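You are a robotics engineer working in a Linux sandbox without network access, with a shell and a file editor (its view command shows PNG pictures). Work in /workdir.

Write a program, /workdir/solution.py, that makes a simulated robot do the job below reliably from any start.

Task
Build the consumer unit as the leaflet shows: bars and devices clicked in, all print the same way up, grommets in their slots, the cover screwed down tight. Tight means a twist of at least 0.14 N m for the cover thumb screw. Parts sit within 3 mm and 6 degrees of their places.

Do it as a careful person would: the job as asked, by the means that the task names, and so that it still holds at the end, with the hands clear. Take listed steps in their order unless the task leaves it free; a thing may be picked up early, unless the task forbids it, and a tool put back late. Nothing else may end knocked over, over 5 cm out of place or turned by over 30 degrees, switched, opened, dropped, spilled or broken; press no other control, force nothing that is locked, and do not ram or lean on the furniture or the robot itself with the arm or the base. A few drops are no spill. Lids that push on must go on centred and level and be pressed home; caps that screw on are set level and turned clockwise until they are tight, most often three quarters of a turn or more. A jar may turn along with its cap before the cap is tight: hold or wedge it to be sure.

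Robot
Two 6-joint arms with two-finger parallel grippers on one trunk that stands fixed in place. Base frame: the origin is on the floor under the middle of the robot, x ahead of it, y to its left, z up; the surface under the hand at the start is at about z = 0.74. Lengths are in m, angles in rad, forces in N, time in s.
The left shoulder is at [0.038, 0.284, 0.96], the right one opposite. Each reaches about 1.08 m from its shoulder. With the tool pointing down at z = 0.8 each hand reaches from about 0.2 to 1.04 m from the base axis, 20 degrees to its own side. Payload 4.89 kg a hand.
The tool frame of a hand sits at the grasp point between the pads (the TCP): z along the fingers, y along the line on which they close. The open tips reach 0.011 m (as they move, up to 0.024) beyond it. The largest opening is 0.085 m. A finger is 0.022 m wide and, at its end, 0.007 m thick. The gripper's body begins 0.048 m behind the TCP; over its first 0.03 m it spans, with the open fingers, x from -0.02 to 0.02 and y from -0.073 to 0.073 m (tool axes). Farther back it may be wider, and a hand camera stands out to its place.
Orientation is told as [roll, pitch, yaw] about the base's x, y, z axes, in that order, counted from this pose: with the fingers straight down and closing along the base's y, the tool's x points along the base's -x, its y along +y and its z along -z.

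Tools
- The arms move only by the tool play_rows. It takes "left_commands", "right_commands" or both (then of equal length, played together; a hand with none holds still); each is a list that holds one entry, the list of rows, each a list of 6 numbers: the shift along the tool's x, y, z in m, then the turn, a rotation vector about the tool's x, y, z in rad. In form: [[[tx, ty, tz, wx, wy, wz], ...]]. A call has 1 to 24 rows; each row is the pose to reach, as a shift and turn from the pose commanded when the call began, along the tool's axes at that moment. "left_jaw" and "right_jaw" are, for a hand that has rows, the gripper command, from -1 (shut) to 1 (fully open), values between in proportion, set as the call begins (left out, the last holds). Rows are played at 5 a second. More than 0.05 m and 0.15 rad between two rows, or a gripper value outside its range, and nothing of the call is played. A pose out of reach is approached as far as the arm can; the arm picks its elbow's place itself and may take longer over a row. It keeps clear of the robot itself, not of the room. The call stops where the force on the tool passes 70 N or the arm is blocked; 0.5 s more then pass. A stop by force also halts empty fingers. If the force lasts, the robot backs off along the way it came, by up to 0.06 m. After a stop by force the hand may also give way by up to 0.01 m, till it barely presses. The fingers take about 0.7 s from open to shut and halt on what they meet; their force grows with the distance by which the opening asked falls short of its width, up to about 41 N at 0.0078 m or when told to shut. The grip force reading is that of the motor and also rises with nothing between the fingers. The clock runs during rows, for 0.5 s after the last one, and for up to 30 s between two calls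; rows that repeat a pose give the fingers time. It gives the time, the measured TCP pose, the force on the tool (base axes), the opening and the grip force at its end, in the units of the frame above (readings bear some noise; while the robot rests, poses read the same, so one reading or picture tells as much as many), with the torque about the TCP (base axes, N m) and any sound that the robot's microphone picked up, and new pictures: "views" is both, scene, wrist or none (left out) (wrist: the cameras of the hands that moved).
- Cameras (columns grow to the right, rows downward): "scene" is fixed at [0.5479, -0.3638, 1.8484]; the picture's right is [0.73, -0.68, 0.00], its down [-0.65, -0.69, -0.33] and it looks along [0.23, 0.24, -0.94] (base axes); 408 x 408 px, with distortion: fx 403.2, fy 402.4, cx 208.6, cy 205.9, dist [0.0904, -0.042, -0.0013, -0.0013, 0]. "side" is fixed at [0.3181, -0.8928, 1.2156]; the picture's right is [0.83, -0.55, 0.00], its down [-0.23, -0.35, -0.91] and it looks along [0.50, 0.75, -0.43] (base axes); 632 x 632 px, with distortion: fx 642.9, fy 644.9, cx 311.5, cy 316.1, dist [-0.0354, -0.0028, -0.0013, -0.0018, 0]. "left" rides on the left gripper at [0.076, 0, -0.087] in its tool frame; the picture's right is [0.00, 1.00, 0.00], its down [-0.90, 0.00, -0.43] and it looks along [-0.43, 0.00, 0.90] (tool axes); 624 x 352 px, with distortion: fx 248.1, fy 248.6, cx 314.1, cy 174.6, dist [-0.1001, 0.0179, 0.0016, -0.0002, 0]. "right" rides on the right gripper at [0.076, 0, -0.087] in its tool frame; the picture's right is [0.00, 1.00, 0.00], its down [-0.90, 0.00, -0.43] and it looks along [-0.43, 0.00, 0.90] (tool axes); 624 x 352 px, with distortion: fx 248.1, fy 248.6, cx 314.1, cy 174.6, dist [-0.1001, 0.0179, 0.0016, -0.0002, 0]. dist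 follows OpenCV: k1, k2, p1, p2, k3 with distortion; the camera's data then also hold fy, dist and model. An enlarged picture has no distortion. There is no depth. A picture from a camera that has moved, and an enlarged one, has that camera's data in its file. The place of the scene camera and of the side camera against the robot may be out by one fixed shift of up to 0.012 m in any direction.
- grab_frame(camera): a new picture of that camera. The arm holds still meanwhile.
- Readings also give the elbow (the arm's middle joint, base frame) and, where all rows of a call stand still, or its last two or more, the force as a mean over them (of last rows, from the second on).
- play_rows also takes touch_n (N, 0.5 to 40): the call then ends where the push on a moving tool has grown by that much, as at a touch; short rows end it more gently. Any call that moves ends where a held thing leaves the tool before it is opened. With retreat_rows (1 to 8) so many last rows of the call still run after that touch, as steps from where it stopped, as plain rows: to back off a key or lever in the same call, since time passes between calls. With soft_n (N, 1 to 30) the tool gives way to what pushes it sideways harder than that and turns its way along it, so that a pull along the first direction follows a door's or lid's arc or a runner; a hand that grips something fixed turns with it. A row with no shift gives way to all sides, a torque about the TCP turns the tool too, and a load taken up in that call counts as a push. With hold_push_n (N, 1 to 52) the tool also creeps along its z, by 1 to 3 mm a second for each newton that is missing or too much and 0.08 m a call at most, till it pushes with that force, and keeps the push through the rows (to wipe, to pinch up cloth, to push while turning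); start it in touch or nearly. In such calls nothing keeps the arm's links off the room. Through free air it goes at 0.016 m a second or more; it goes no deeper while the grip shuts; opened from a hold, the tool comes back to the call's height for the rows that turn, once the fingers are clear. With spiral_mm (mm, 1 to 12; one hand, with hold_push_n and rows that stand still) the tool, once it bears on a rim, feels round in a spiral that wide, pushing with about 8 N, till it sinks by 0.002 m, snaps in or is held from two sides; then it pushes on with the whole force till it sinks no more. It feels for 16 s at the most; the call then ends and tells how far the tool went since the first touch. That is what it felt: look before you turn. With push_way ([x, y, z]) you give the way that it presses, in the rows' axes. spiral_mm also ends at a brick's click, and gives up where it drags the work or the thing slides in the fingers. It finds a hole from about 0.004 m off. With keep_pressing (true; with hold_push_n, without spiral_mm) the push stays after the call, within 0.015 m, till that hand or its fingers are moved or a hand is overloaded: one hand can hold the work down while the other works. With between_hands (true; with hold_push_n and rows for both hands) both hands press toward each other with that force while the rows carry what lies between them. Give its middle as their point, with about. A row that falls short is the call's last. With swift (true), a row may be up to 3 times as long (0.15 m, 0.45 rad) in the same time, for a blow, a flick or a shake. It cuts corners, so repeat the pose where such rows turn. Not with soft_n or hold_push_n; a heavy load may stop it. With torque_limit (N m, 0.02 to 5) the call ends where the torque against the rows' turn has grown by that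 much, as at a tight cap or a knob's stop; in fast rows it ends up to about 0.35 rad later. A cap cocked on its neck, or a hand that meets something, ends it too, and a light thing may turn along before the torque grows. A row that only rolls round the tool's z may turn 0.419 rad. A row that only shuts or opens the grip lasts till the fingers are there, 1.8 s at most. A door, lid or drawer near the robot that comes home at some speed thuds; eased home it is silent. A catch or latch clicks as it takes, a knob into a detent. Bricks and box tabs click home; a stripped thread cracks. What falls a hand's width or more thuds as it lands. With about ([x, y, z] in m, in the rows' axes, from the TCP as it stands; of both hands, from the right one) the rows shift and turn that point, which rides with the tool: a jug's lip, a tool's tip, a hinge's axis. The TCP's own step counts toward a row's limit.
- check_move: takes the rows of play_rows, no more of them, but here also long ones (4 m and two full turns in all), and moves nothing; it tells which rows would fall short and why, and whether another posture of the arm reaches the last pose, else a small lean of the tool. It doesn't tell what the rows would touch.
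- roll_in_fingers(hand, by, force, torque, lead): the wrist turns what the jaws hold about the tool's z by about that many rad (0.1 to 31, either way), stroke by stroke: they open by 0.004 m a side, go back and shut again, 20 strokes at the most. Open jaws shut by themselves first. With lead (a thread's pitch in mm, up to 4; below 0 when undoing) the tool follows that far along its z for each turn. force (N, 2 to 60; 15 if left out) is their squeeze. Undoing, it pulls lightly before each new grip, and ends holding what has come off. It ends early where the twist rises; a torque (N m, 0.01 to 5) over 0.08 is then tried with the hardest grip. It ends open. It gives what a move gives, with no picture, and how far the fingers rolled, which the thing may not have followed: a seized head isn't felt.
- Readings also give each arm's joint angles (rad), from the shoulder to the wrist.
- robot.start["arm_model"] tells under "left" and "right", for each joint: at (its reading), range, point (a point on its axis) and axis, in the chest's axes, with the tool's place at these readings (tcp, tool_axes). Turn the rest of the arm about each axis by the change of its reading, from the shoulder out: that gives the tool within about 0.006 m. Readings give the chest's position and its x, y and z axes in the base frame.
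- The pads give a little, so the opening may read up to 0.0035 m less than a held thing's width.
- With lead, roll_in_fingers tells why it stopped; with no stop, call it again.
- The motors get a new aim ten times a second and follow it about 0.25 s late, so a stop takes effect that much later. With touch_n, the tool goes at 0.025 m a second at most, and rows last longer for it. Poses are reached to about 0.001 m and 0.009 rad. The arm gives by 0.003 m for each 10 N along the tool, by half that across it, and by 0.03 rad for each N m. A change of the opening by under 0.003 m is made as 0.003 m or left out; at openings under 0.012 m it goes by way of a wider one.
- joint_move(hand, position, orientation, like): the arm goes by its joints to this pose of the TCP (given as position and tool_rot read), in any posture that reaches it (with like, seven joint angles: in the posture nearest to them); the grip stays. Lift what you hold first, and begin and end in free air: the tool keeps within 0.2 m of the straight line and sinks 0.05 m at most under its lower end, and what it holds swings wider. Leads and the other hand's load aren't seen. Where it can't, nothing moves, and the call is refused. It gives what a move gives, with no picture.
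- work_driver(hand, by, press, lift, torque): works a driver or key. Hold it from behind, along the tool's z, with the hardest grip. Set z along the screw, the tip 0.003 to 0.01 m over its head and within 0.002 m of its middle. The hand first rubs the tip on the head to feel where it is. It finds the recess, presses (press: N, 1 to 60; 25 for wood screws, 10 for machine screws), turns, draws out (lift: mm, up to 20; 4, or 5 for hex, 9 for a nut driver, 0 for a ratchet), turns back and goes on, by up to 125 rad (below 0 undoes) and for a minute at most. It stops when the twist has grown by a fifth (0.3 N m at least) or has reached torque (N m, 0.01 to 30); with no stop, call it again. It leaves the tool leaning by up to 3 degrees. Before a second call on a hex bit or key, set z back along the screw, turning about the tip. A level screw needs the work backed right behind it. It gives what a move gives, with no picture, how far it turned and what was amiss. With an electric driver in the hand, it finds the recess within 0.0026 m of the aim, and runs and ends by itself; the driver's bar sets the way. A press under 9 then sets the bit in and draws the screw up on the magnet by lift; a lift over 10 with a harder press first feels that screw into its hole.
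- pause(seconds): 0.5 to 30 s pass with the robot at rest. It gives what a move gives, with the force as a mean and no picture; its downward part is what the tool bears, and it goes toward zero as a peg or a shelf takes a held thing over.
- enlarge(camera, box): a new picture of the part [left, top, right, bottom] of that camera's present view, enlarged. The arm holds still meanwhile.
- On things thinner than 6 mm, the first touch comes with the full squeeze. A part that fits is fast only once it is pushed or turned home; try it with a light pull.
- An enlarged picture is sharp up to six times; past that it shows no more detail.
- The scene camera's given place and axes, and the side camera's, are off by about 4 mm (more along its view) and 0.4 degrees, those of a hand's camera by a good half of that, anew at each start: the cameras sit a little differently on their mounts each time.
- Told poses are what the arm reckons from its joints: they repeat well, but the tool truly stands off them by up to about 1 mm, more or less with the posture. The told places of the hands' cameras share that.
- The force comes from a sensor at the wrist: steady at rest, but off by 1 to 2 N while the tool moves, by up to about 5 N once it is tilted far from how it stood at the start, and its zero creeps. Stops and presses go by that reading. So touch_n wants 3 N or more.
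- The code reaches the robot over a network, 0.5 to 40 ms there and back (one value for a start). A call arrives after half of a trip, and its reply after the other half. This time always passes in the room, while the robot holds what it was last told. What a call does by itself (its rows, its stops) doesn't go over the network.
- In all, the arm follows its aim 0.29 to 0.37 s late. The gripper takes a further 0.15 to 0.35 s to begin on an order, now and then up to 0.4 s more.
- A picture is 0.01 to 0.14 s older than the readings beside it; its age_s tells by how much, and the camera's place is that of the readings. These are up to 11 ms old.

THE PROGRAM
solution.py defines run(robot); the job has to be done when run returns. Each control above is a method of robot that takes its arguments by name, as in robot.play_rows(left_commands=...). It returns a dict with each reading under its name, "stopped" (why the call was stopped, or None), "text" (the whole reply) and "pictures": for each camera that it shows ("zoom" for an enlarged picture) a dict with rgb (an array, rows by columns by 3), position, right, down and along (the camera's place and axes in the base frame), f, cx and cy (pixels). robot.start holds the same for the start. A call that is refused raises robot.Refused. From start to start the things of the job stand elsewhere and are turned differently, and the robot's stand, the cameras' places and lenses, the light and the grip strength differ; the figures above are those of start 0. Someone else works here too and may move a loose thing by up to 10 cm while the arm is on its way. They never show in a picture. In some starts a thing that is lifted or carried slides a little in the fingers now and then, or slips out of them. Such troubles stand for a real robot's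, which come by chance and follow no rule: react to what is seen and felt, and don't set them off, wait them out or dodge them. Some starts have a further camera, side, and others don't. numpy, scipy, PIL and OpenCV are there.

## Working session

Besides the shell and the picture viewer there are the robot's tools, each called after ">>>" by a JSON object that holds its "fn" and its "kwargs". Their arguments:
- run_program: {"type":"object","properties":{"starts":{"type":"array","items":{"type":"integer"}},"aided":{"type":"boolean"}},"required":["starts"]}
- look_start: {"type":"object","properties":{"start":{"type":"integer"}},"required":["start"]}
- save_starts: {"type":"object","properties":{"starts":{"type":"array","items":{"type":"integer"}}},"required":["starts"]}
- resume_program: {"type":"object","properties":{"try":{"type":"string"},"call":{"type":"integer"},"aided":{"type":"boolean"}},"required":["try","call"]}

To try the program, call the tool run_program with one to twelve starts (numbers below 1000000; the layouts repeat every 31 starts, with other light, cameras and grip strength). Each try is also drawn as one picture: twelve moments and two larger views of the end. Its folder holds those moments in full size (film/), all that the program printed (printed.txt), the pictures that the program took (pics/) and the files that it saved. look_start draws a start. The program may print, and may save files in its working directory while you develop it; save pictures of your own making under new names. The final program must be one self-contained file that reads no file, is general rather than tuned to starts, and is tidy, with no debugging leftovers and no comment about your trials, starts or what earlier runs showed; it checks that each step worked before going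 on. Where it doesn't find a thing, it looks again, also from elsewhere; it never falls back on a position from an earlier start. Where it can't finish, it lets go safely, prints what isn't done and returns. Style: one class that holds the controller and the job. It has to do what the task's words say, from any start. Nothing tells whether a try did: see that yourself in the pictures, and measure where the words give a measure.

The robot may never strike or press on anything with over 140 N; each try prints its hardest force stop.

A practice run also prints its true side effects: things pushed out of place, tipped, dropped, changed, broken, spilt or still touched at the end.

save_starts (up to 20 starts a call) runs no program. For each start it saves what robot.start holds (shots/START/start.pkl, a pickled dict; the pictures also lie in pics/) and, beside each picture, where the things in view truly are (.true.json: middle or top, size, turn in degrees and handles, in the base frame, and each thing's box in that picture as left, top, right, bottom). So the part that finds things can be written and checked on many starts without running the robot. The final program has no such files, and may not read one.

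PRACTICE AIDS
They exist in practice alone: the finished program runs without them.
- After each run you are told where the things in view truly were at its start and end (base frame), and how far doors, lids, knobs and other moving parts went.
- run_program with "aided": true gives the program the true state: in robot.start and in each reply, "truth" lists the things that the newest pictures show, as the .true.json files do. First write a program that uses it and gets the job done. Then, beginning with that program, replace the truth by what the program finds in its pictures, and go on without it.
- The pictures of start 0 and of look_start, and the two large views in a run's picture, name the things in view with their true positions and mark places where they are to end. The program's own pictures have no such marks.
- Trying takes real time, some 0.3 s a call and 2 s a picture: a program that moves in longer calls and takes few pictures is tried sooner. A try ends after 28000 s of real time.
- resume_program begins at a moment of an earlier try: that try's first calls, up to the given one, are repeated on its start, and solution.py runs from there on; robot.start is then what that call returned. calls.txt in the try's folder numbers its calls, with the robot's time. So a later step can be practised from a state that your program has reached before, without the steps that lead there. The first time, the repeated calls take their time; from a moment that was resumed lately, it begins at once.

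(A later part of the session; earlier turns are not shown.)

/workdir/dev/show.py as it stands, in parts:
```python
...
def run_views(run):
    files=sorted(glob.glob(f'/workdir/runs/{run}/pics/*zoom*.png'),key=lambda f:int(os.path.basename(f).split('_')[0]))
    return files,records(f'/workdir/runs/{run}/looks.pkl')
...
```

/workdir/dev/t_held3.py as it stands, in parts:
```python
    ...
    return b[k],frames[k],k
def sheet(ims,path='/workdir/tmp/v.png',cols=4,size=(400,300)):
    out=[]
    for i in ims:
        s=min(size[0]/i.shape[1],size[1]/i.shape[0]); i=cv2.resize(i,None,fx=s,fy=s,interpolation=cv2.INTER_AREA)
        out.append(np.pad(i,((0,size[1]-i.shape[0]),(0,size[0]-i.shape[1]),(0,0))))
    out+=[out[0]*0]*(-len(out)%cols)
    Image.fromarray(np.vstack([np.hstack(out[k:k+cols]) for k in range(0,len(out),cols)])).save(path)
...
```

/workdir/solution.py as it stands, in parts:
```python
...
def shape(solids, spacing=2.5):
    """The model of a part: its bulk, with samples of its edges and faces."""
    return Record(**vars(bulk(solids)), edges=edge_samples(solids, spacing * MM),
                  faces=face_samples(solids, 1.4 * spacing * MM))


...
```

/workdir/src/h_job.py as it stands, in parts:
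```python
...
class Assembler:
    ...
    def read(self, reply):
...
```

>>> {"fn": "run_program", "kwargs": {"starts": [24,25,26,27,28,29,30,200,217,251,318,415], "aided": false}}

```text
start 24: the program ran to its end; ended at 1471 s after 626 calls; force stops 0; side effects: none; picture: runs/027_start24/film.png
truly, at the start (base frame, m): consumer unit case middle [0.917, 0.065, 0.767], turned -93.0 degrees; cable entry grommet middle [0.738, 0.112, 0.754], turned 163.0 degrees; cable entry grommet middle [0.688, 0.261, 0.754], turned 96.0 degrees; cable entry grommet middle [0.775, 0.213, 0.754], turned 103.0 degrees; consumer unit cover middle [0.894, 0.465, 0.751], turned 115.0 degrees; main isolator middle [0.704, -0.225, 0.758], turned -35.0 degrees; residual current device middle [0.856, -0.443, 0.758], turned -12.0 degrees; red plug-on breaker middle [0.819, -0.134, 0.777], turned -84.0 degrees; yellow plug-on breaker middle [0.82, -0.33, 0.777], turned -99.0 degrees; blue plug-on breaker middle [0.924, -0.112, 0.777], turned -93.0 degrees; blue plug-on breaker middle [0.831, -0.245, 0.777], turned -66.0 degrees; green plug-on breaker middle [1.078, -0.265, 0.777], turned -107.0 degrees; green plug-on breaker middle [0.813, -0.193, 0.777], turned -91.0 degrees; grey way blank middle [0.929, -0.187, 0.773], turned -72.0 degrees; grey way blank middle [0.947, -0.307, 0.749], turned -81.0 degrees; blue neutral bar middle [0.724, 0.052, 0.747], turned -72.0 degrees
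truly, at the end (base frame, m): consumer unit case middle [0.839, -0.001, 0.767], turned -93.0 degrees; cable entry grommet middle [0.751, 0.003, 0.78], turned 87.0 degrees; cable entry grommet middle [0.747, -0.057, 0.78], turned 87.0 degrees; cable entry grommet middle [0.754, 0.063, 0.78], turned 87.0 degrees; consumer unit cover middle [0.839, -0.001, 0.797], turned -93.0 degrees; main isolator middle [0.843, 0.088, 0.783], turned -93.0 degrees; residual current device middle [0.841, 0.053, 0.783], turned -93.0 degrees; red plug-on breaker middle [0.84, 0.026, 0.783], turned -92.0 degrees; yellow plug-on breaker middle [0.839, 0.008, 0.783], turned -92.0 degrees; blue plug-on breaker middle [0.837, -0.028, 0.783], turned -93.0 degrees; blue plug-on breaker middle [0.838, -0.01, 0.783], turned -92.0 degrees; green plug-on breaker middle [0.836, -0.064, 0.783], turned -93.0 degrees; green plug-on breaker middle [0.837, -0.046, 0.783], turned -93.0 degrees; grey way blank middle [0.835, -0.082, 0.779], turned 87.0 degrees; grey way blank middle [0.834, -0.1, 0.779], turned -93.0 degrees; blue neutral bar middle [0.903, 0.046, 0.775], turned 87.0 degrees

start 25: the program ran to its end; ended at 1639 s after 696 calls; force stops 0; side effects: none; picture: runs/027_start25/film.png
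truly, at the start (base frame, m): consumer unit case middle [0.82, 0.044, 0.767], turned 86.0 degrees; cable entry grommet middle [0.657, 0.381, 0.754], turned -109.0 degrees; cable entry grommet middle [0.953, 0.219, 0.754], turned 99.0 degrees; cable entry grommet middle [0.632, 0.28, 0.754], turned -25.0 degrees; consumer unit cover middle [0.851, 0.407, 0.751], turned -79.0 degrees; main isolator middle [0.756, -0.444, 0.758], turned -16.0 degrees; residual current device middle [0.771, -0.151, 0.777], turned -98.0 degrees; red plug-on breaker middle [0.993, -0.271, 0.777], turned -114.0 degrees; yellow plug-on breaker middle [0.715, -0.332, 0.777], turned -82.0 degrees; blue plug-on breaker middle [0.943, -0.134, 0.777], turned -93.0 degrees; blue plug-on breaker middle [0.762, -0.281, 0.777], turned -83.0 degrees; green plug-on breaker middle [0.897, -0.307, 0.777], turned -98.0 degrees; green plug-on breaker middle [0.781, -0.216, 0.777], turned -91.0 degrees; grey way blank middle [0.88, -0.19, 0.773], turned -61.0 degrees; grey way blank middle [0.64, -0.218, 0.749], turned -125.0 degrees; blue neutral bar middle [0.636, -0.369, 0.747], turned 68.0 degrees
truly, at the end (base frame, m): consumer unit case middle [0.82, 0.044, 0.767], turned 86.0 degrees; cable entry grommet middle [0.908, 0.037, 0.78], turned 86.0 degrees; cable entry grommet middle [0.913, 0.097, 0.78], turned 86.0 degrees; cable entry grommet middle [0.904, -0.022, 0.78], turned 86.0 degrees; consumer unit cover middle [0.82, 0.044, 0.797], turned 86.0 degrees; main isolator middle [0.813, -0.046, 0.783], turned 86.0 degrees; residual current device middle [0.816, -0.01, 0.783], turned 86.0 degrees; red plug-on breaker middle [0.818, 0.017, 0.783], turned 86.0 degrees; yellow plug-on breaker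 middle [0.819, 0.035, 0.783], turned 86.0 degrees; blue plug-on breaker middle [0.822, 0.071, 0.783], turned 86.0 degrees; blue plug-on breaker middle [0.82, 0.053, 0.783], turned 86.0 degrees; green plug-on breaker middle [0.825, 0.107, 0.783], turned 86.0 degrees; green plug-on breaker middle [0.823, 0.089, 0.783], turned 86.0 degrees; grey way blank middle [0.826, 0.125, 0.779], turned -94.0 degrees; grey way blank middle [0.827, 0.143, 0.779], turned 86.0 degrees; blue neutral bar middle [0.754, -0.001, 0.775], turned 86.0 degrees
Looking again: a isolator is not found.

start 26: the program ran to its end; ended at 1455 s after 639 calls; force stops 0; side effects: none; picture: runs/027_start26/film.png
truly, at the start (base frame, m): consumer unit case middle [0.869, 0.018, 0.767], turned -88.0 degrees; cable entry grommet middle [0.744, 0.306, 0.754], turned 56.0 degrees; cable entry grommet middle [0.687, 0.035, 0.754], turned -44.0 degrees; cable entry grommet middle [0.924, 0.202, 0.754], turned -176.0 degrees; consumer unit cover middle [0.888, 0.399, 0.751], turned 93.0 degrees; main isolator middle [0.897, -0.426, 0.758], turned -81.0 degrees; residual current device middle [0.661, -0.248, 0.758], turned -162.0 degrees; red plug-on breaker middle [0.87, -0.248, 0.777], turned -82.0 degrees; yellow plug-on breaker middle [0.739, -0.374, 0.777], turned -87.0 degrees; blue plug-on breaker middle [0.85, -0.145, 0.777], turned -89.0 degrees; blue plug-on breaker middle [0.782, -0.323, 0.777], turned -102.0 degrees; green plug-on breaker middle [0.901, -0.333, 0.777], turned -98.0 degrees; green plug-on breaker middle [0.709, -0.17, 0.777], turned -93.0 degrees; grey way blank middle [0.847, -0.194, 0.773], turned -97.0 degrees; grey way blank middle [0.989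, -0.228, 0.749], turned -84.0 degrees; blue neutral bar middle [0.619, 0.168, 0.747], turned 76.0 degrees
truly, at the end (base frame, m): consumer unit case middle [0.822, 0.008, 0.767], turned -88.0 degrees; cable entry grommet middle [0.732, 0.066, 0.78], turned 92.0 degrees; cable entry grommet middle [0.734, 0.006, 0.78], turned -88.0 degrees; cable entry grommet middle [0.735, -0.054, 0.78], turned 92.0 degrees; consumer unit cover middle [0.822, 0.008, 0.797], turned -88.0 degrees; main isolator middle [0.819, 0.098, 0.783], turned -88.0 degrees; residual current device middle [0.82, 0.062, 0.783], turned -88.0 degrees; red plug-on breaker middle [0.821, 0.035, 0.783], turned -88.0 degrees; yellow plug-on breaker middle [0.822, 0.017, 0.783], turned -89.0 degrees; blue plug-on breaker middle [0.823, -0.019, 0.783], turned -88.0 degrees; blue plug-on breaker middle [0.822, -0.001, 0.783], turned -88.0 degrees; green plug-on breaker middle [0.824, -0.055, 0.783], turned -88.0 degrees; green plug-on breaker middle [0.824, -0.037, 0.783], turned -88.0 degrees; grey way blank middle [0.825, -0.073, 0.779], turned -88.0 degrees; grey way blank middle [0.825, -0.091, 0.779], turned -88.0 degrees; blue neutral bar middle [0.883, 0.06, 0.775], turned -88.0 degrees
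Looking again: the RCD is not where it was.

start 27: the program ran to its end; ended at 1373 s after 608 calls; force stops 0; side effects: none; picture: runs/027_start27/film.png
truly, at the start (base frame, m): consumer unit case middle [0.856, 0.093, 0.767], turned -88.0 degrees; cable entry grommet middle [0.637, 0.302, 0.754], turned 64.0 degrees; cable entry grommet middle [0.81, 0.286, 0.754], turned -121.0 degrees; cable entry grommet middle [0.888, 0.263, 0.754], turned -8.0 degrees; consumer unit cover middle [0.749, 0.497, 0.751], turned -91.0 degrees; main isolator middle [1.033, -0.376, 0.758], turned -157.0 degrees; residual current device middle [0.673, -0.081, 0.758], turned -41.0 degrees; red plug-on breaker middle [0.868, -0.185, 0.777], turned -122.0 degrees; yellow plug-on breaker middle [0.865, -0.307, 0.777], turned -102.0 degrees; blue plug-on breaker middle [0.907, -0.11, 0.777], turned -64.0 degrees; blue plug-on breaker middle [0.763, -0.265, 0.777], turned -94.0 degrees; green plug-on breaker middle [0.889, -0.25, 0.777], turned -90.0 degrees; green plug-on breaker middle [0.75, -0.202, 0.777], turned -62.0 degrees; grey way blank middle [0.647, -0.223, 0.749], turned 28.0 degrees; grey way blank middle [0.694, -0.384, 0.749], turned -135.0 degrees; blue neutral bar middle [0.627, 0.185, 0.747], turned -83.0 degrees
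truly, at the end (base frame, m): consumer unit case middle [0.797, 0.065, 0.767], turned -89.0 degrees; cable entry grommet middle [0.707, 0.123, 0.78], turned 91.0 degrees; cable entry grommet middle [0.709, 0.063, 0.78], turned 91.0 degrees; cable entry grommet middle [0.71, 0.003, 0.78], turned -89.0 degrees; consumer unit cover middle [0.798, 0.065, 0.797], turned -89.0 degrees; main isolator middle [0.795, 0.155, 0.783], turned -89.0 degrees; residual current device middle [0.796, 0.119, 0.783], turned -88.0 degrees; red plug-on breaker middle [0.797, 0.092, 0.783], turned -89.0 degrees; yellow plug-on breaker middle [0.797, 0.074, 0.783], turned -88.0 degrees; blue plug-on breaker middle [0.798, 0.038, 0.783], turned -89.0 degrees; blue plug-on breaker middle [0.798, 0.056, 0.783], turned -89.0 degrees; green plug-on breaker middle [0.799, 0.002, 0.783], turned -89.0 degrees; green plug-on breaker middle [0.798, 0.02, 0.783], turned -89.0 degrees; grey way blank middle [0.8, -0.034, 0.779], turned -89.0 degrees; grey way blank middle [0.799, -0.016, 0.779], turned -88.0 degrees; blue neutral bar middle [0.858, 0.116, 0.775], turned -89.0 degrees

start 28: the program ran to its end; ended at 1515 s after 675 calls; force stops 0; side effects: none; picture: runs/027_start28/film.png
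truly, at the start (base frame, m): consumer unit case middle [0.855, 0.115, 0.767], turned -91.0 degrees; cable entry grommet middle [0.658, 0.473, 0.754], turned -101.0 degrees; cable entry grommet middle [0.824, 0.293, 0.754], turned -19.0 degrees; cable entry grommet middle [0.663, 0.137, 0.754], turned -123.0 degrees; consumer unit cover middle [0.871, 0.549, 0.751], turned -85.0 degrees; main isolator middle [0.651, -0.192, 0.758], turned 151.0 degrees; residual current device middle [0.979, -0.151, 0.758], turned 174.0 degrees; red plug-on breaker middle [0.877, -0.121, 0.777], turned -55.0 degrees; yellow plug-on breaker middle [0.777, -0.261, 0.777], turned -91.0 degrees; blue plug-on breaker middle [0.889, -0.058, 0.777], turned -96.0 degrees; blue plug-on breaker middle [0.789, -0.191, 0.777], turned -90.0 degrees; green plug-on breaker middle [0.908, -0.22, 0.777], turned -97.0 degrees; green plug-on breaker middle [0.76, -0.148, 0.777], turned -88.0 degrees; grey way blank middle [0.721, -0.379, 0.749], turned 77.0 degrees; grey way blank middle [0.976, -0.376, 0.749], turned -97.0 degrees; blue neutral bar middle [0.688, 0.013, 0.747], turned -78.0 degrees
truly, at the end (base frame, m): consumer unit case middle [0.796, 0.08, 0.767], turned -92.0 degrees; cable entry grommet middle [0.709, 0.142, 0.78], turned -92.0 degrees; cable entry grommet middle [0.705, 0.022, 0.78], turned -92.0 degrees; cable entry grommet middle [0.708, 0.082, 0.78], turned -92.0 degrees; consumer unit cover middle [0.796, 0.08, 0.797], turned -92.0 degrees; main isolator middle [0.799, 0.17, 0.783], turned -92.0 degrees; residual current device middle [0.798, 0.134, 0.783], turned -92.0 degrees; red plug-on breaker middle [0.797, 0.107, 0.783], turned -92.0 degrees; yellow plug-on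 breaker middle [0.796, 0.089, 0.783], turned -91.0 degrees; blue plug-on breaker middle [0.795, 0.053, 0.783], turned -91.0 degrees; blue plug-on breaker middle [0.796, 0.071, 0.783], turned -92.0 degrees; green plug-on breaker middle [0.794, 0.017, 0.783], turned -91.0 degrees; green plug-on breaker middle [0.795, 0.035, 0.783], turned -91.0 degrees; grey way blank middle [0.794, -0.001, 0.779], turned -91.0 degrees; grey way blank middle [0.793, -0.019, 0.779], turned -91.0 degrees; blue neutral bar middle [0.859, 0.128, 0.775], turned -91.0 degrees

start 29: the program ran to its end; ended at 2051 s after 951 calls; force stops 0; side effects: none; picture: runs/027_start29/film.png
truly, at the start (base frame, m): consumer unit case middle [0.782, -0.037, 0.767], turned 21.0 degrees; cable entry grommet middle [0.66, 0.367, 0.754], turned -115.0 degrees; cable entry grommet middle [0.746, 0.327, 0.754], turned 85.0 degrees; cable entry grommet middle [0.715, 0.417, 0.754], turned -76.0 degrees; consumer unit cover middle [0.998, 0.344, 0.751], turned 166.0 degrees; main isolator middle [1.013, -0.413, 0.758], turned 142.0 degrees; residual current device middle [0.715, -0.235, 0.777], turned -84.0 degrees; red plug-on breaker middle [0.906, -0.302, 0.777], turned -95.0 degrees; yellow plug-on breaker middle [0.865, -0.4, 0.777], turned -102.0 degrees; blue plug-on breaker middle [0.913, -0.212, 0.777], turned -106.0 degrees; blue plug-on breaker middle [0.79, -0.331, 0.777], turned -90.0 degrees; green plug-on breaker middle [0.89, -0.355, 0.777], turned -90.0 degrees; green plug-on breaker middle [0.765, -0.295, 0.777], turned -89.0 degrees; grey way blank middle [0.925, -0.527, 0.749], turned 103.0 degrees; grey way blank middle [0.666, -0.409, 0.749], turned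 -161.0 degrees; blue neutral bar middle [0.619, -0.225, 0.747], turned 2.0 degrees
truly, at the end (base frame, m): consumer unit case middle [0.785, -0.038, 0.767], turned 22.0 degrees; cable entry grommet middle [0.763, -0.142, 0.78], turned -157.0 degrees; cable entry grommet middle [0.874, -0.097, 0.78], turned -158.0 degrees; cable entry grommet middle [0.819, -0.119, 0.78], turned 23.0 degrees; consumer unit cover middle [0.785, -0.038, 0.797], turned 22.0 degrees; main isolator middle [0.701, -0.072, 0.783], turned 22.0 degrees; residual current device middle [0.735, -0.058, 0.783], turned 23.0 degrees; red plug-on breaker middle [0.76, -0.048, 0.783], turned 22.0 degrees; yellow plug-on breaker middle [0.776, -0.041, 0.783], turned 22.0 degrees; blue plug-on breaker middle [0.81, -0.027, 0.783], turned 22.0 degrees; blue plug-on breaker middle [0.793, -0.034, 0.783], turned 22.0 degrees; green plug-on breaker middle [0.843, -0.013, 0.783], turned 22.0 degrees; green plug-on breaker middle [0.826, -0.02, 0.783], turned 22.0 degrees; grey way blank middle [0.876, 0.0, 0.779], turned -158.0 degrees; grey way blank middle [0.86, -0.007, 0.779], turned -158.0 degrees; blue neutral bar middle [0.715, 0.001, 0.775], turned -158.0 degrees
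Looking again: the green bar slipped in the fingers.
Looking again: the screw slipped in the fingers.
Looking again: the screw slipped in the fingers.
Looking again: the fingers did not get hold of the screw.
Looking again: the fingers did not get hold of the screw.
Looking again: the screw slipped in the fingers.
Looking again: the screw slipped in the fingers.

start 30: the program ran to its end; ended at 1520 s after 687 calls; force stops 0; side effects: none; picture: runs/027_start30/film.png
truly, at the start (base frame, m): consumer unit case middle [0.852, -0.05, 0.767], turned -89.0 degrees; cable entry grommet middle [0.637, 0.238, 0.754], turned 138.0 degrees; cable entry grommet middle [0.636, -0.061, 0.754], turned 61.0 degrees; cable entry grommet middle [0.603, 0.045, 0.754], turned -89.0 degrees; consumer unit cover middle [0.837, 0.306, 0.751], turned 81.0 degrees; main isolator middle [0.816, -0.585, 0.758], turned 131.0 degrees; residual current device middle [0.703, -0.162, 0.758], turned 17.0 degrees; red plug-on breaker middle [0.886, -0.319, 0.777], turned -67.0 degrees; yellow plug-on breaker middle [0.816, -0.462, 0.777], turned -69.0 degrees; blue plug-on breaker middle [0.827, -0.233, 0.777], turned -100.0 degrees; blue plug-on breaker middle [0.702, -0.398, 0.777], turned -94.0 degrees; green plug-on breaker middle [0.964, -0.441, 0.777], turned -99.0 degrees; green plug-on breaker middle [0.847, -0.394, 0.777], turned -61.0 degrees; grey way blank middle [0.979, -0.344, 0.749], turned 178.0 degrees; grey way blank middle [0.666, -0.482, 0.749], turned 127.0 degrees; blue neutral bar middle [0.618, -0.368, 0.747], turned -94.0 degrees
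truly, at the end (base frame, m): consumer unit case middle [0.852, -0.05, 0.767], turned -89.0 degrees; cable entry grommet middle [0.763, 0.009, 0.78], turned 90.0 degrees; cable entry grommet middle [0.763, -0.051, 0.78], turned 91.0 degrees; cable entry grommet middle [0.764, -0.11, 0.78], turned 91.0 degrees; consumer unit cover middle [0.852, -0.05, 0.797], turned -89.0 degrees; main isolator middle [0.851, 0.04, 0.783], turned -89.0 degrees; residual current device middle [0.851, 0.004, 0.783], turned -89.0 degrees; red plug-on breaker middle [0.852, -0.023, 0.783], turned -89.0 degrees; yellow plug-on breaker middle [0.852, -0.041, 0.783], turned -90.0 degrees; blue plug-on breaker middle [0.852, -0.077, 0.783], turned -90.0 degrees; blue plug-on breaker middle [0.852, -0.059, 0.783], turned -90.0 degrees; green plug-on breaker middle [0.852, -0.113, 0.783], turned -90.0 degrees; green plug-on breaker middle [0.852, -0.095, 0.783], turned -89.0 degrees; grey way blank middle [0.853, -0.149, 0.779], turned -89.0 degrees; grey way blank middle [0.853, -0.131, 0.779], turned -89.0 degrees; blue neutral bar middle [0.913, 0.001, 0.775], turned 91.0 degrees
Looking again: the grommet slipped in the fingers.
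Looking again: the blank slipped in the fingers.
Setting it down failed: the blank slipped in the fingers.

start 200: the program ran to its end; ended at 1364 s after 590 calls; force stops 0; side effects: none; picture: runs/027_start200/film.png
truly, at the start (base frame, m): consumer unit case middle [0.85, 0.08, 0.767], turned -90.0 degrees; cable entry grommet middle [0.631, 0.261, 0.754], turned -67.0 degrees; cable entry grommet middle [0.632, 0.191, 0.754], turned -145.0 degrees; cable entry grommet middle [0.695, 0.31, 0.754], turned 166.0 degrees; consumer unit cover middle [0.925, 0.399, 0.751], turned 159.0 degrees; main isolator middle [0.94, -0.357, 0.758], turned -34.0 degrees; residual current device middle [0.679, 0.044, 0.758], turned -152.0 degrees; red plug-on breaker middle [0.923, -0.205, 0.777], turned -83.0 degrees; yellow plug-on breaker middle [0.756, -0.304, 0.777], turned -98.0 degrees; blue plug-on breaker middle [0.819, -0.126, 0.777], turned -78.0 degrees; blue plug-on breaker middle [0.78, -0.254, 0.777], turned -89.0 degrees; green plug-on breaker middle [0.947, -0.265, 0.777], turned -83.0 degrees; green plug-on breaker middle [0.79, -0.209, 0.777], turned -106.0 degrees; grey way blank middle [0.809, -0.441, 0.749], turned -60.0 degrees; grey way blank middle [0.681, -0.207, 0.749], turned -17.0 degrees; blue neutral bar middle [0.7, -0.062, 0.747], turned 114.0 degrees
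truly, at the end (base frame, m): consumer unit case middle [0.801, 0.072, 0.767], turned -90.0 degrees; cable entry grommet middle [0.713, 0.133, 0.78], turned -90.0 degrees; cable entry grommet middle [0.713, 0.072, 0.78], turned -90.0 degrees; cable entry grommet middle [0.713, 0.012, 0.78], turned 90.0 degrees; consumer unit cover middle [0.802, 0.072, 0.797], turned -90.0 degrees; main isolator middle [0.802, 0.162, 0.783], turned -90.0 degrees; residual current device middle [0.802, 0.126, 0.783], turned -90.0 degrees; red plug-on breaker middle [0.802, 0.099, 0.783], turned -90.0 degrees; yellow plug-on breaker middle [0.802, 0.081, 0.783], turned -90.0 degrees; blue plug-on breaker middle [0.801, 0.045, 0.783], turned -90.0 degrees; blue plug-on breaker middle [0.801, 0.063, 0.783], turned -90.0 degrees; green plug-on breaker middle [0.801, 0.009, 0.783], turned -90.0 degrees; green plug-on breaker middle [0.801, 0.027, 0.783], turned -90.0 degrees; grey way blank middle [0.801, -0.009, 0.779], turned -90.0 degrees; grey way blank middle [0.801, -0.027, 0.779], turned -90.0 degrees; blue neutral bar middle [0.864, 0.122, 0.775], turned -90.0 degrees

start 217: the program ran to its end; ended at 1519 s after 667 calls; force stops 0; side effects: none; picture: runs/027_start217/film.png
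truly, at the start (base frame, m): consumer unit case middle [0.846, -0.007, 0.767], turned -90.0 degrees; cable entry grommet middle [0.68, 0.428, 0.754], turned -22.0 degrees; cable entry grommet middle [0.671, 0.288, 0.754], turned 132.0 degrees; cable entry grommet middle [0.612, 0.06, 0.754], turned -50.0 degrees; consumer unit cover middle [0.841, 0.303, 0.751], turned -106.0 degrees; main isolator middle [1.0, -0.438, 0.758], turned -128.0 degrees; residual current device middle [0.64, -0.264, 0.758], turned 28.0 degrees; red plug-on breaker middle [0.949, -0.314, 0.777], turned -81.0 degrees; yellow plug-on breaker middle [0.822, -0.392, 0.777], turned -84.0 degrees; blue plug-on breaker middle [0.8, -0.225, 0.777], turned -90.0 degrees; blue plug-on breaker middle [0.763, -0.326, 0.777], turned -97.0 degrees; green plug-on breaker middle [0.927, -0.253, 0.777], turned -71.0 degrees; green plug-on breaker middle [0.791, -0.277, 0.777], turned -88.0 degrees; grey way blank middle [0.672, -0.123, 0.749], turned 4.0 degrees; grey way blank middle [0.763, -0.53, 0.749], turned 18.0 degrees; blue neutral bar middle [0.711, -0.421, 0.747], turned -179.0 degrees
truly, at the end (base frame, m): consumer unit case middle [0.829, -0.008, 0.767], turned -90.0 degrees; cable entry grommet middle [0.74, 0.051, 0.78], turned -90.0 degrees; cable entry grommet middle [0.74, -0.009, 0.78], turned 90.0 degrees; cable entry grommet middle [0.741, -0.069, 0.78], turned -89.0 degrees; consumer unit cover middle [0.829, -0.009, 0.797], turned -90.0 degrees; main isolator middle [0.828, 0.082, 0.783], turned -89.0 degrees; residual current device middle [0.828, 0.046, 0.783], turned -90.0 degrees; red plug-on breaker middle [0.829, 0.019, 0.783], turned -90.0 degrees; yellow plug-on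 breaker middle [0.829, 0.001, 0.783], turned -90.0 degrees; blue plug-on breaker middle [0.829, -0.035, 0.783], turned -90.0 degrees; blue plug-on breaker middle [0.829, -0.017, 0.783], turned -89.0 degrees; green plug-on breaker middle [0.829, -0.071, 0.783], turned -90.0 degrees; green plug-on breaker middle [0.829, -0.053, 0.783], turned -90.0 degrees; grey way blank middle [0.829, -0.107, 0.779], turned -89.0 degrees; grey way blank middle [0.829, -0.089, 0.779], turned -89.0 degrees; blue neutral bar middle [0.89, 0.042, 0.775], turned -90.0 degrees
Looking again: the fingers did not get hold of the screw.

start 251: the program ran to its end; ended at 1393 s after 608 calls; force stops 0; side effects: none; picture: runs/027_start251/film.png
truly, at the start (base frame, m): consumer unit case middle [0.853, 0.14, 0.767], turned -93.0 degrees; cable entry grommet middle [0.694, 0.399, 0.754], turned 58.0 degrees; cable entry grommet middle [0.724, 0.25, 0.754], turned -14.0 degrees; cable entry grommet middle [0.632, 0.142, 0.754], turned 38.0 degrees; consumer unit cover middle [0.879, 0.456, 0.751], turned 10.0 degrees; main isolator middle [0.96, -0.325, 0.758], turned -7.0 degrees; residual current device middle [0.799, -0.352, 0.758], turned 152.0 degrees; red plug-on breaker middle [0.99, -0.159, 0.777], turned -110.0 degrees; yellow plug-on breaker middle [0.652, -0.208, 0.777], turned -74.0 degrees; blue plug-on breaker middle [0.798, -0.058, 0.777], turned -81.0 degrees; blue plug-on breaker middle [0.779, -0.233, 0.777], turned -99.0 degrees; green plug-on breaker middle [0.793, -0.179, 0.777], turned -83.0 degrees; green plug-on breaker middle [0.772, -0.127, 0.777], turned -87.0 degrees; grey way blank middle [0.94, -0.068, 0.773], turned -115.0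 degrees; grey way blank middle [0.667, 0.006, 0.749], turned -167.0 degrees; blue neutral bar middle [0.624, -0.086, 0.747], turned 88.0 degrees
truly, at the end (base frame, m): consumer unit case middle [0.804, 0.159, 0.767], turned -93.0 degrees; cable entry grommet middle [0.719, 0.224, 0.78], turned 87.0 degrees; cable entry grommet middle [0.712, 0.104, 0.78], turned -93.0 degrees; cable entry grommet middle [0.717, 0.164, 0.78], turned 87.0 degrees; consumer unit cover middle [0.804, 0.158, 0.797], turned -93.0 degrees; main isolator middle [0.809, 0.249, 0.783], turned -93.0 degrees; residual current device middle [0.807, 0.213, 0.783], turned -93.0 degrees; red plug-on breaker middle [0.806, 0.186, 0.783], turned -93.0 degrees; yellow plug-on breaker middle [0.805, 0.168, 0.783], turned -93.0 degrees; blue plug-on breaker middle [0.804, 0.15, 0.783], turned -93.0 degrees; blue plug-on breaker middle [0.803, 0.132, 0.783], turned -93.0 degrees; green plug-on breaker middle [0.801, 0.096, 0.783], turned -93.0 degrees; green plug-on breaker middle [0.802, 0.114, 0.783], turned -93.0 degrees; grey way blank middle [0.8, 0.078, 0.779], turned -93.0 degrees; grey way blank middle [0.799, 0.06, 0.779], turned -93.0 degrees; blue neutral bar middle [0.869, 0.205, 0.775], turned 87.0 degrees

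start 318: the program ran to its end; ended at 1596 s after 709 calls; force stops 0; side effects: none; picture: runs/027_start318/film.png
truly, at the start (base frame, m): consumer unit case middle [0.85, 0.08, 0.767], turned -90.0 degrees; cable entry grommet middle [0.747, 0.28, 0.754], turned 173.0 degrees; cable entry grommet middle [0.637, 0.526, 0.754], turned 125.0 degrees; cable entry grommet middle [0.659, 0.312, 0.754], turned 154.0 degrees; consumer unit cover middle [0.839, 0.476, 0.751], turned -90.0 degrees; main isolator middle [1.068, -0.334, 0.758], turned -88.0 degrees; residual current device middle [0.664, 0.041, 0.758], turned -141.0 degrees; red plug-on breaker middle [0.883, -0.208, 0.777], turned -99.0 degrees; yellow plug-on breaker middle [0.793, -0.308, 0.777], turned -77.0 degrees; blue plug-on breaker middle [0.872, -0.093, 0.777], turned -96.0 degrees; blue plug-on breaker middle [0.697, -0.245, 0.777], turned -66.0 degrees; green plug-on breaker middle [0.975, -0.135, 0.777], turned -80.0 degrees; green plug-on breaker middle [0.736, -0.142, 0.777], turned -107.0 degrees; grey way blank middle [0.867, -0.159, 0.749], turned 89.0 degrees; grey way blank middle [0.632, -0.152, 0.749], turned 2.0 degrees; blue neutral bar middle [0.688, -0.072, 0.747], turned 28.0 degrees
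truly, at the end (base frame, m): consumer unit case middle [0.803, 0.062, 0.767], turned -90.0 degrees; cable entry grommet middle [0.714, 0.003, 0.78], turned 89.0 degrees; cable entry grommet middle [0.714, 0.123, 0.78], turned 90.0 degrees; cable entry grommet middle [0.714, 0.063, 0.78], turned 90.0 degrees; consumer unit cover middle [0.803, 0.061, 0.797], turned -90.0 degrees; main isolator middle [0.803, 0.152, 0.783], turned -91.0 degrees; residual current device middle [0.803, 0.116, 0.783], turned -90.0 degrees; red plug-on breaker middle [0.803, 0.089, 0.783], turned -90.0 degrees; yellow plug-on breaker middle [0.803, 0.071, 0.783], turned -90.0 degrees; blue plug-on breaker middle [0.803, 0.035, 0.783], turned -90.0 degrees; blue plug-on breaker middle [0.803, 0.053, 0.783], turned -91.0 degrees; green plug-on breaker middle [0.802, -0.001, 0.783], turned -90.0 degrees; green plug-on breaker middle [0.802, 0.017, 0.783], turned -91.0 degrees; grey way blank middle [0.802, -0.019, 0.779], turned -90.0 degrees; grey way blank middle [0.802, -0.037, 0.779], turned -90.0 degrees; blue neutral bar middle [0.865, 0.111, 0.775], turned -90.0 degrees
Looking again: the blue bar is not where it was.
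Looking again: the RCD is not where it was.

start 415: the program ran to its end; ended at 1604 s after 758 calls; force stops 0; side effects: none; picture: runs/027_start415/film.png
truly, at the start (base frame, m): consumer unit case middle [0.846, 0.016, 0.767], turned -87.0 degrees; cable entry grommet middle [0.676, 0.507, 0.754], turned -173.0 degrees; cable entry grommet middle [0.637, 0.197, 0.754], turned 69.0 degrees; cable entry grommet middle [0.646, 0.066, 0.754], turned 177.0 degrees; consumer unit cover middle [0.824, 0.315, 0.751], turned -92.0 degrees; main isolator middle [1.017, -0.39, 0.758], turned 27.0 degrees; residual current device middle [0.677, -0.42, 0.758], turned 170.0 degrees; red plug-on breaker middle [0.968, -0.248, 0.777], turned -104.0 degrees; yellow plug-on breaker middle [0.718, -0.334, 0.777], turned -98.0 degrees; blue plug-on breaker middle [0.827, -0.169, 0.777], turned -68.0 degrees; blue plug-on breaker middle [0.717, -0.283, 0.777], turned -85.0 degrees; green plug-on breaker middle [1.01, -0.306, 0.777], turned -99.0 degrees; green plug-on breaker middle [0.85, -0.296, 0.777], turned -122.0 degrees; grey way blank middle [0.588, -0.23, 0.749], turned 174.0 degrees; grey way blank middle [0.794, -0.429, 0.749], turned -70.0 degrees; blue neutral bar middle [0.693, -0.149, 0.747], turned 65.0 degrees
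truly, at the end (base frame, m): consumer unit case middle [0.818, 0.008, 0.767], turned -87.0 degrees; cable entry grommet middle [0.726, 0.063, 0.78], turned 93.0 degrees; cable entry grommet middle [0.729, 0.003, 0.78], turned -87.0 degrees; cable entry grommet middle [0.733, -0.057, 0.78], turned -87.0 degrees; consumer unit cover middle [0.818, 0.008, 0.797], turned -87.0 degrees; main isolator middle [0.813, 0.098, 0.783], turned -87.0 degrees; residual current device middle [0.815, 0.062, 0.783], turned -87.0 degrees; red plug-on breaker middle [0.816, 0.035, 0.783], turned -87.0 degrees; yellow plug-on breaker middle [0.817, 0.017, 0.783], turned -87.0 degrees; blue plug-on breaker middle [0.819, -0.019, 0.783], turned -87.0 degrees; blue plug-on breaker middle [0.818, -0.001, 0.783], turned -87.0 degrees; green plug-on breaker middle [0.821, -0.055, 0.783], turned -87.0 degrees; green plug-on breaker middle [0.82, -0.037, 0.783], turned -87.0 degrees; grey way blank middle [0.823, -0.091, 0.779], turned -87.0 degrees; grey way blank middle [0.822, -0.073, 0.779], turned -87.0 degrees; blue neutral bar middle [0.877, 0.061, 0.775], turned -87.0 degrees
Looking again: the blue bar slipped in the fingers.
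Setting it down failed: the blue bar slipped in the fingers.
Looking again: the grommet slipped in the fingers.
Looking again: the grommet slipped in the fingers.
```

```bash
cd /workdir && md5sum solution.py runs/027_start24/solution.py && ls runs/027_start24 runs/027_start24/film && cat > tmp/endsheet.py <<'EOF'
import glob,os,cv2,numpy as np
from PIL import Image
runs=sorted(glob.glob('/workdir/runs/027_*'),key=lambda d:int(d.split('start')[1]))
def cell(f,label,size=(400,230)):
    i=np.array(Image.open(f).convert('RGB')); s=min(size[0]/i.shape[1],size[1]/i.shape[0]); i=cv2.resize(i,None,fx=s,fy=s,interpolation=cv2.INTER_AREA)
    i=np.ascontiguousarray(np.pad(i,((0,size[1]-i.shape[0]),(0,size[0]-i.shape[1]),(0,0)))); cv2.putText(i,label,(4,20),0,0.7,(255,0,255),2); return i
ims=[]
for d in runs:
    fs=sorted(glob.glob(d+'/pics/*zoom*.png'),key=lambda f:int(os.path.basename(f).split('_')[0]))
    ims.append(cell(fs[-1],d.split('start')[1]))
Image.fromarray(np.vstack([np.hstack(ims[k:k+4]) for k in range(0,12,4)])).save('/workdir/tmp/v.png')
EOF
python3 tmp/endsheet.py; for d in runs/027_*; do echo $d rolls $(grep -c roll_in_fingers $d/calls.txt) notdone $(grep -c "Not done" $d/printed.txt); done
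```

```text
8ef99eb5c12cf1378c6114e798bb0d13  solution.py
8ef99eb5c12cf1378c6114e798bb0d13  runs/027_start24/solution.py
runs/027_start24:
calls.txt
film
film.png
pics
printed.txt
solution.py

runs/027_start24/film:
00_0s.png
01_38s.png
02_101s.png
03_168s.png
04_237s.png
05_333s.png
06_458s.png
07_634s.png
08_831s.png
09_1034s.png
10_1278s.png
11_1471s.png
runs/027_start200 rolls 6 notdone 0
runs/027_start217 rolls 6 notdone 0
runs/027_start24 rolls 6 notdone 0
runs/027_start25 rolls 6 notdone 0
runs/027_start251 rolls 6 notdone 0
runs/027_start26 rolls 6 notdone 0
runs/027_start27 rolls 6 notdone 0
runs/027_start28 rolls 6 notdone 0
runs/027_start29 rolls 6 notdone 0
runs/027_start30 rolls 6 notdone 0
runs/027_start318 rolls 6 notdone 0
runs/027_start415 rolls 6 notdone 0
```

View /workdir/tmp/v.png

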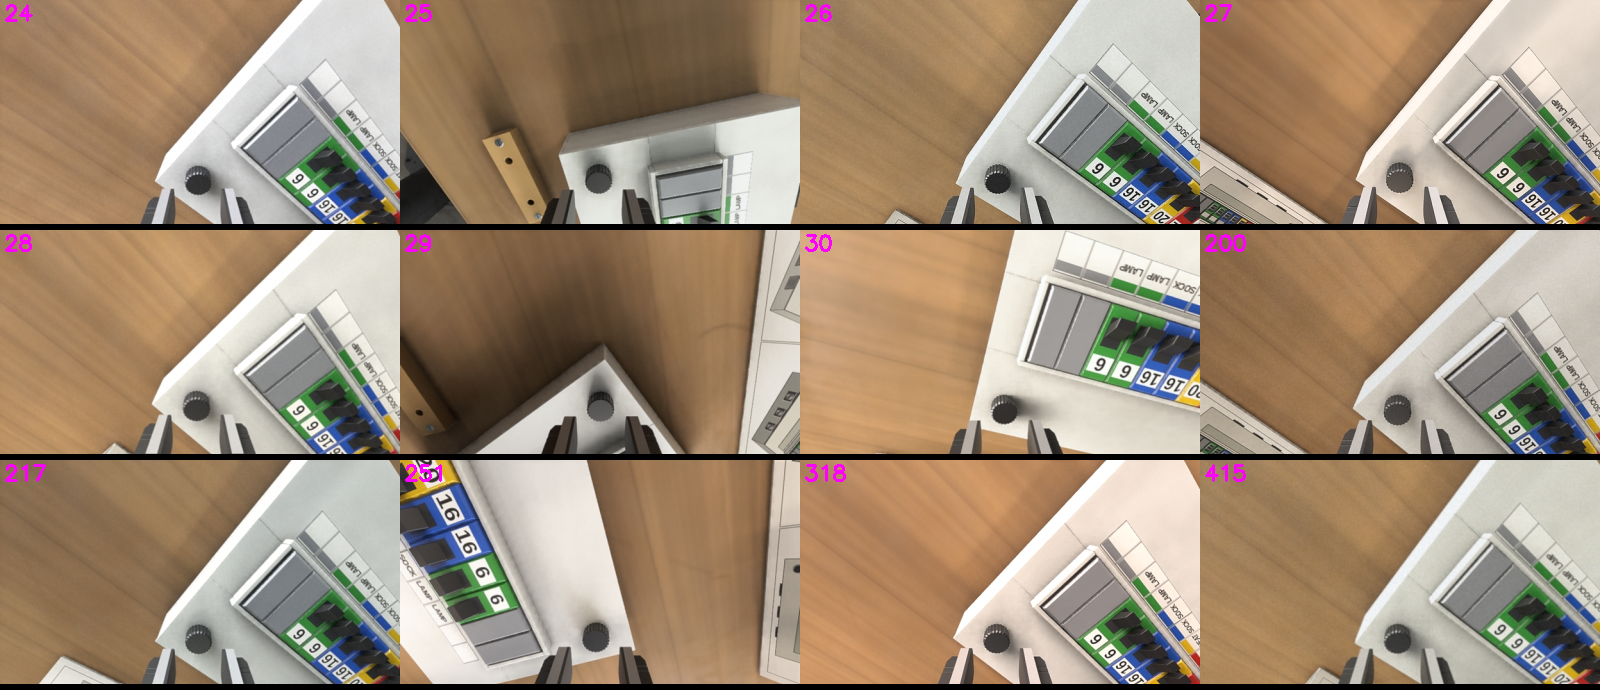

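View /workdir/runs/027_start29/film.png

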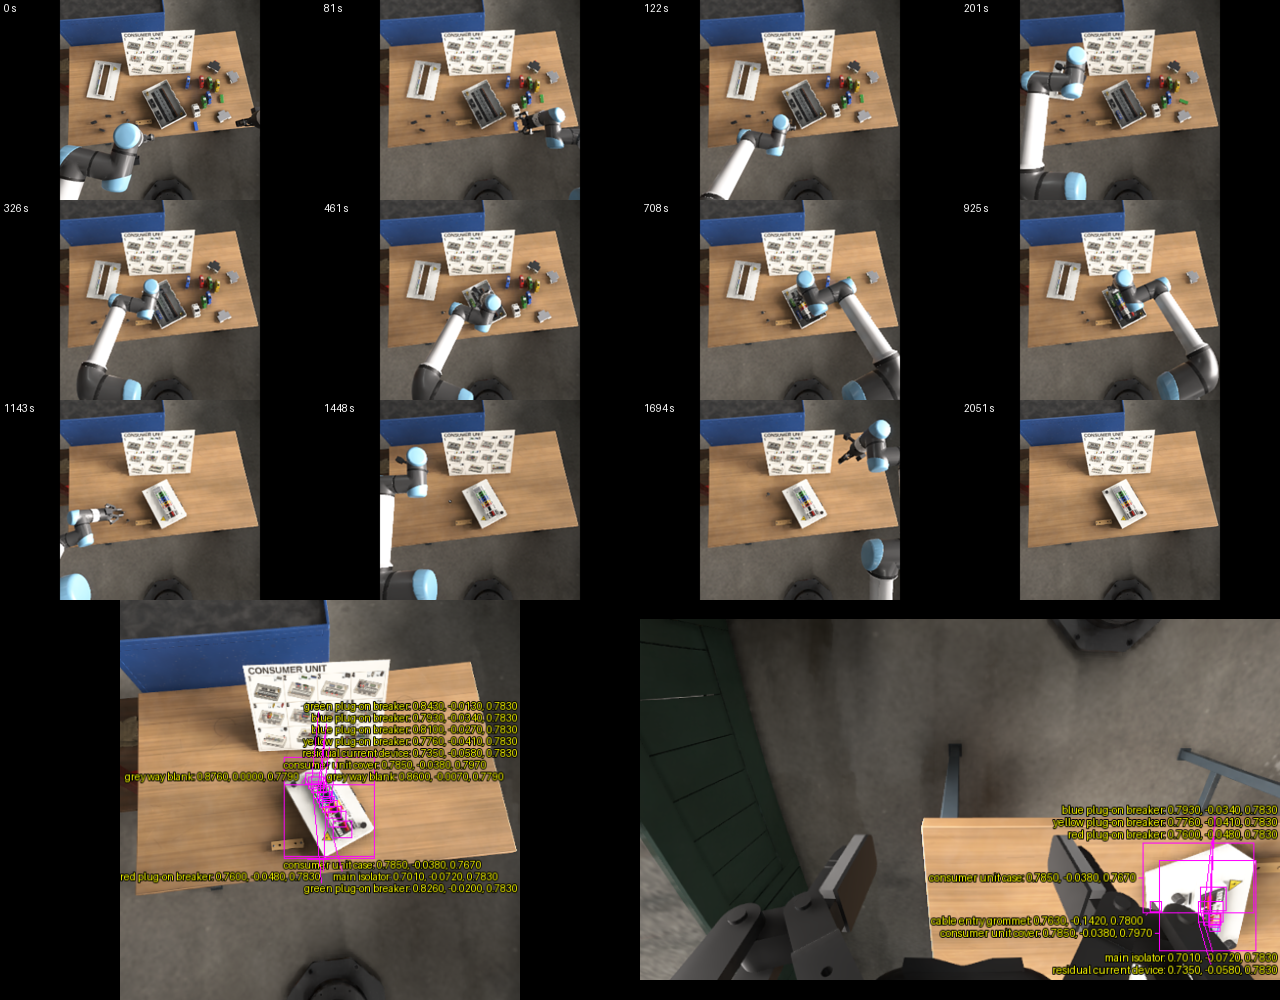

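```bash
cd /workdir && cat > tmp/endsheet2.py <<'EOF'
exec(open('/workdir/tmp/endsheet.py').read().split('ims=[]')[0])
ends=[];firsts=[];bars=[]
for d in runs:
    lab=d.split('start')[1]
    fs=sorted(glob.glob(d+'/pics/*zoom*.png'),key=lambda f:int(os.path.basename(f).split('_')[0]))
    calls=[l.split()[-1] for l in open(d+'/calls.txt') if l.split() and l.split()[0].isdigit()]
    third=[i for i,c in enumerate(calls) if c=='roll_in_fingers'][2]
    firsts.append(cell(fs[calls[:third].count('enlarge')],lab))
    ends.append(cell(sorted(glob.glob(d+'/film/*.png'))[-1],lab,(400,400)))
for name,ims in (('v',firsts),('v1',ends)):
    Image.fromarray(np.vstack([np.hstack(ims[k:k+4]) for k in range(0,12,4)])).save(f'/workdir/tmp/{name}.png')
EOF
python3 tmp/endsheet2.py; head -3 runs/027_start29/calls.txt; ls runs/027_start29/pics | head -5; awk '{print $1,$2,$4}' runs/027_start217/calls.txt | awk '$3=="enlarge"{n++; print n-1,$1,$2}' | tail -42 | tr '\n' ';'
```

```text
1 1.6 s play_rows
2 2.4 s play_rows
3 4.5 s play_rows
000_left.json
000_left.png
000_right.json
000_right.png
000_scene.json
109 497 914.0;110 499 916.6;111 501 919.3;112 503 921.6;113 505 923.8;114 508 931.5;115 510 934.0;116 512 937.4;117 514 939.5;118 516 941.7;119 518 943.6;120 520 945.7;121 522 955.9;122 525 961.0;123 533 983.4;124 541 996.2;125 544 1000.2;126 551 1012.0;127 554 1021.5;128 557 1026.6;129 563 1037.3;130 566 1040.6;131 574 1054.6;132 577 1064.8;133 580 1075.5;134 583 1080.4;135 591 1099.0;136 594 1102.2;137 602 1114.7;138 604 1120.7;139 609 1191.7;140 614 1264.8;141 619 1290.1;142 623 1298.9;143 626 1303.9;144 633 1319.1;145 636 1322.0;146 643 1333.2;147 645 1339.3;148 650 1410.0;149 656 1484.8;150 662 1509.1;
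```

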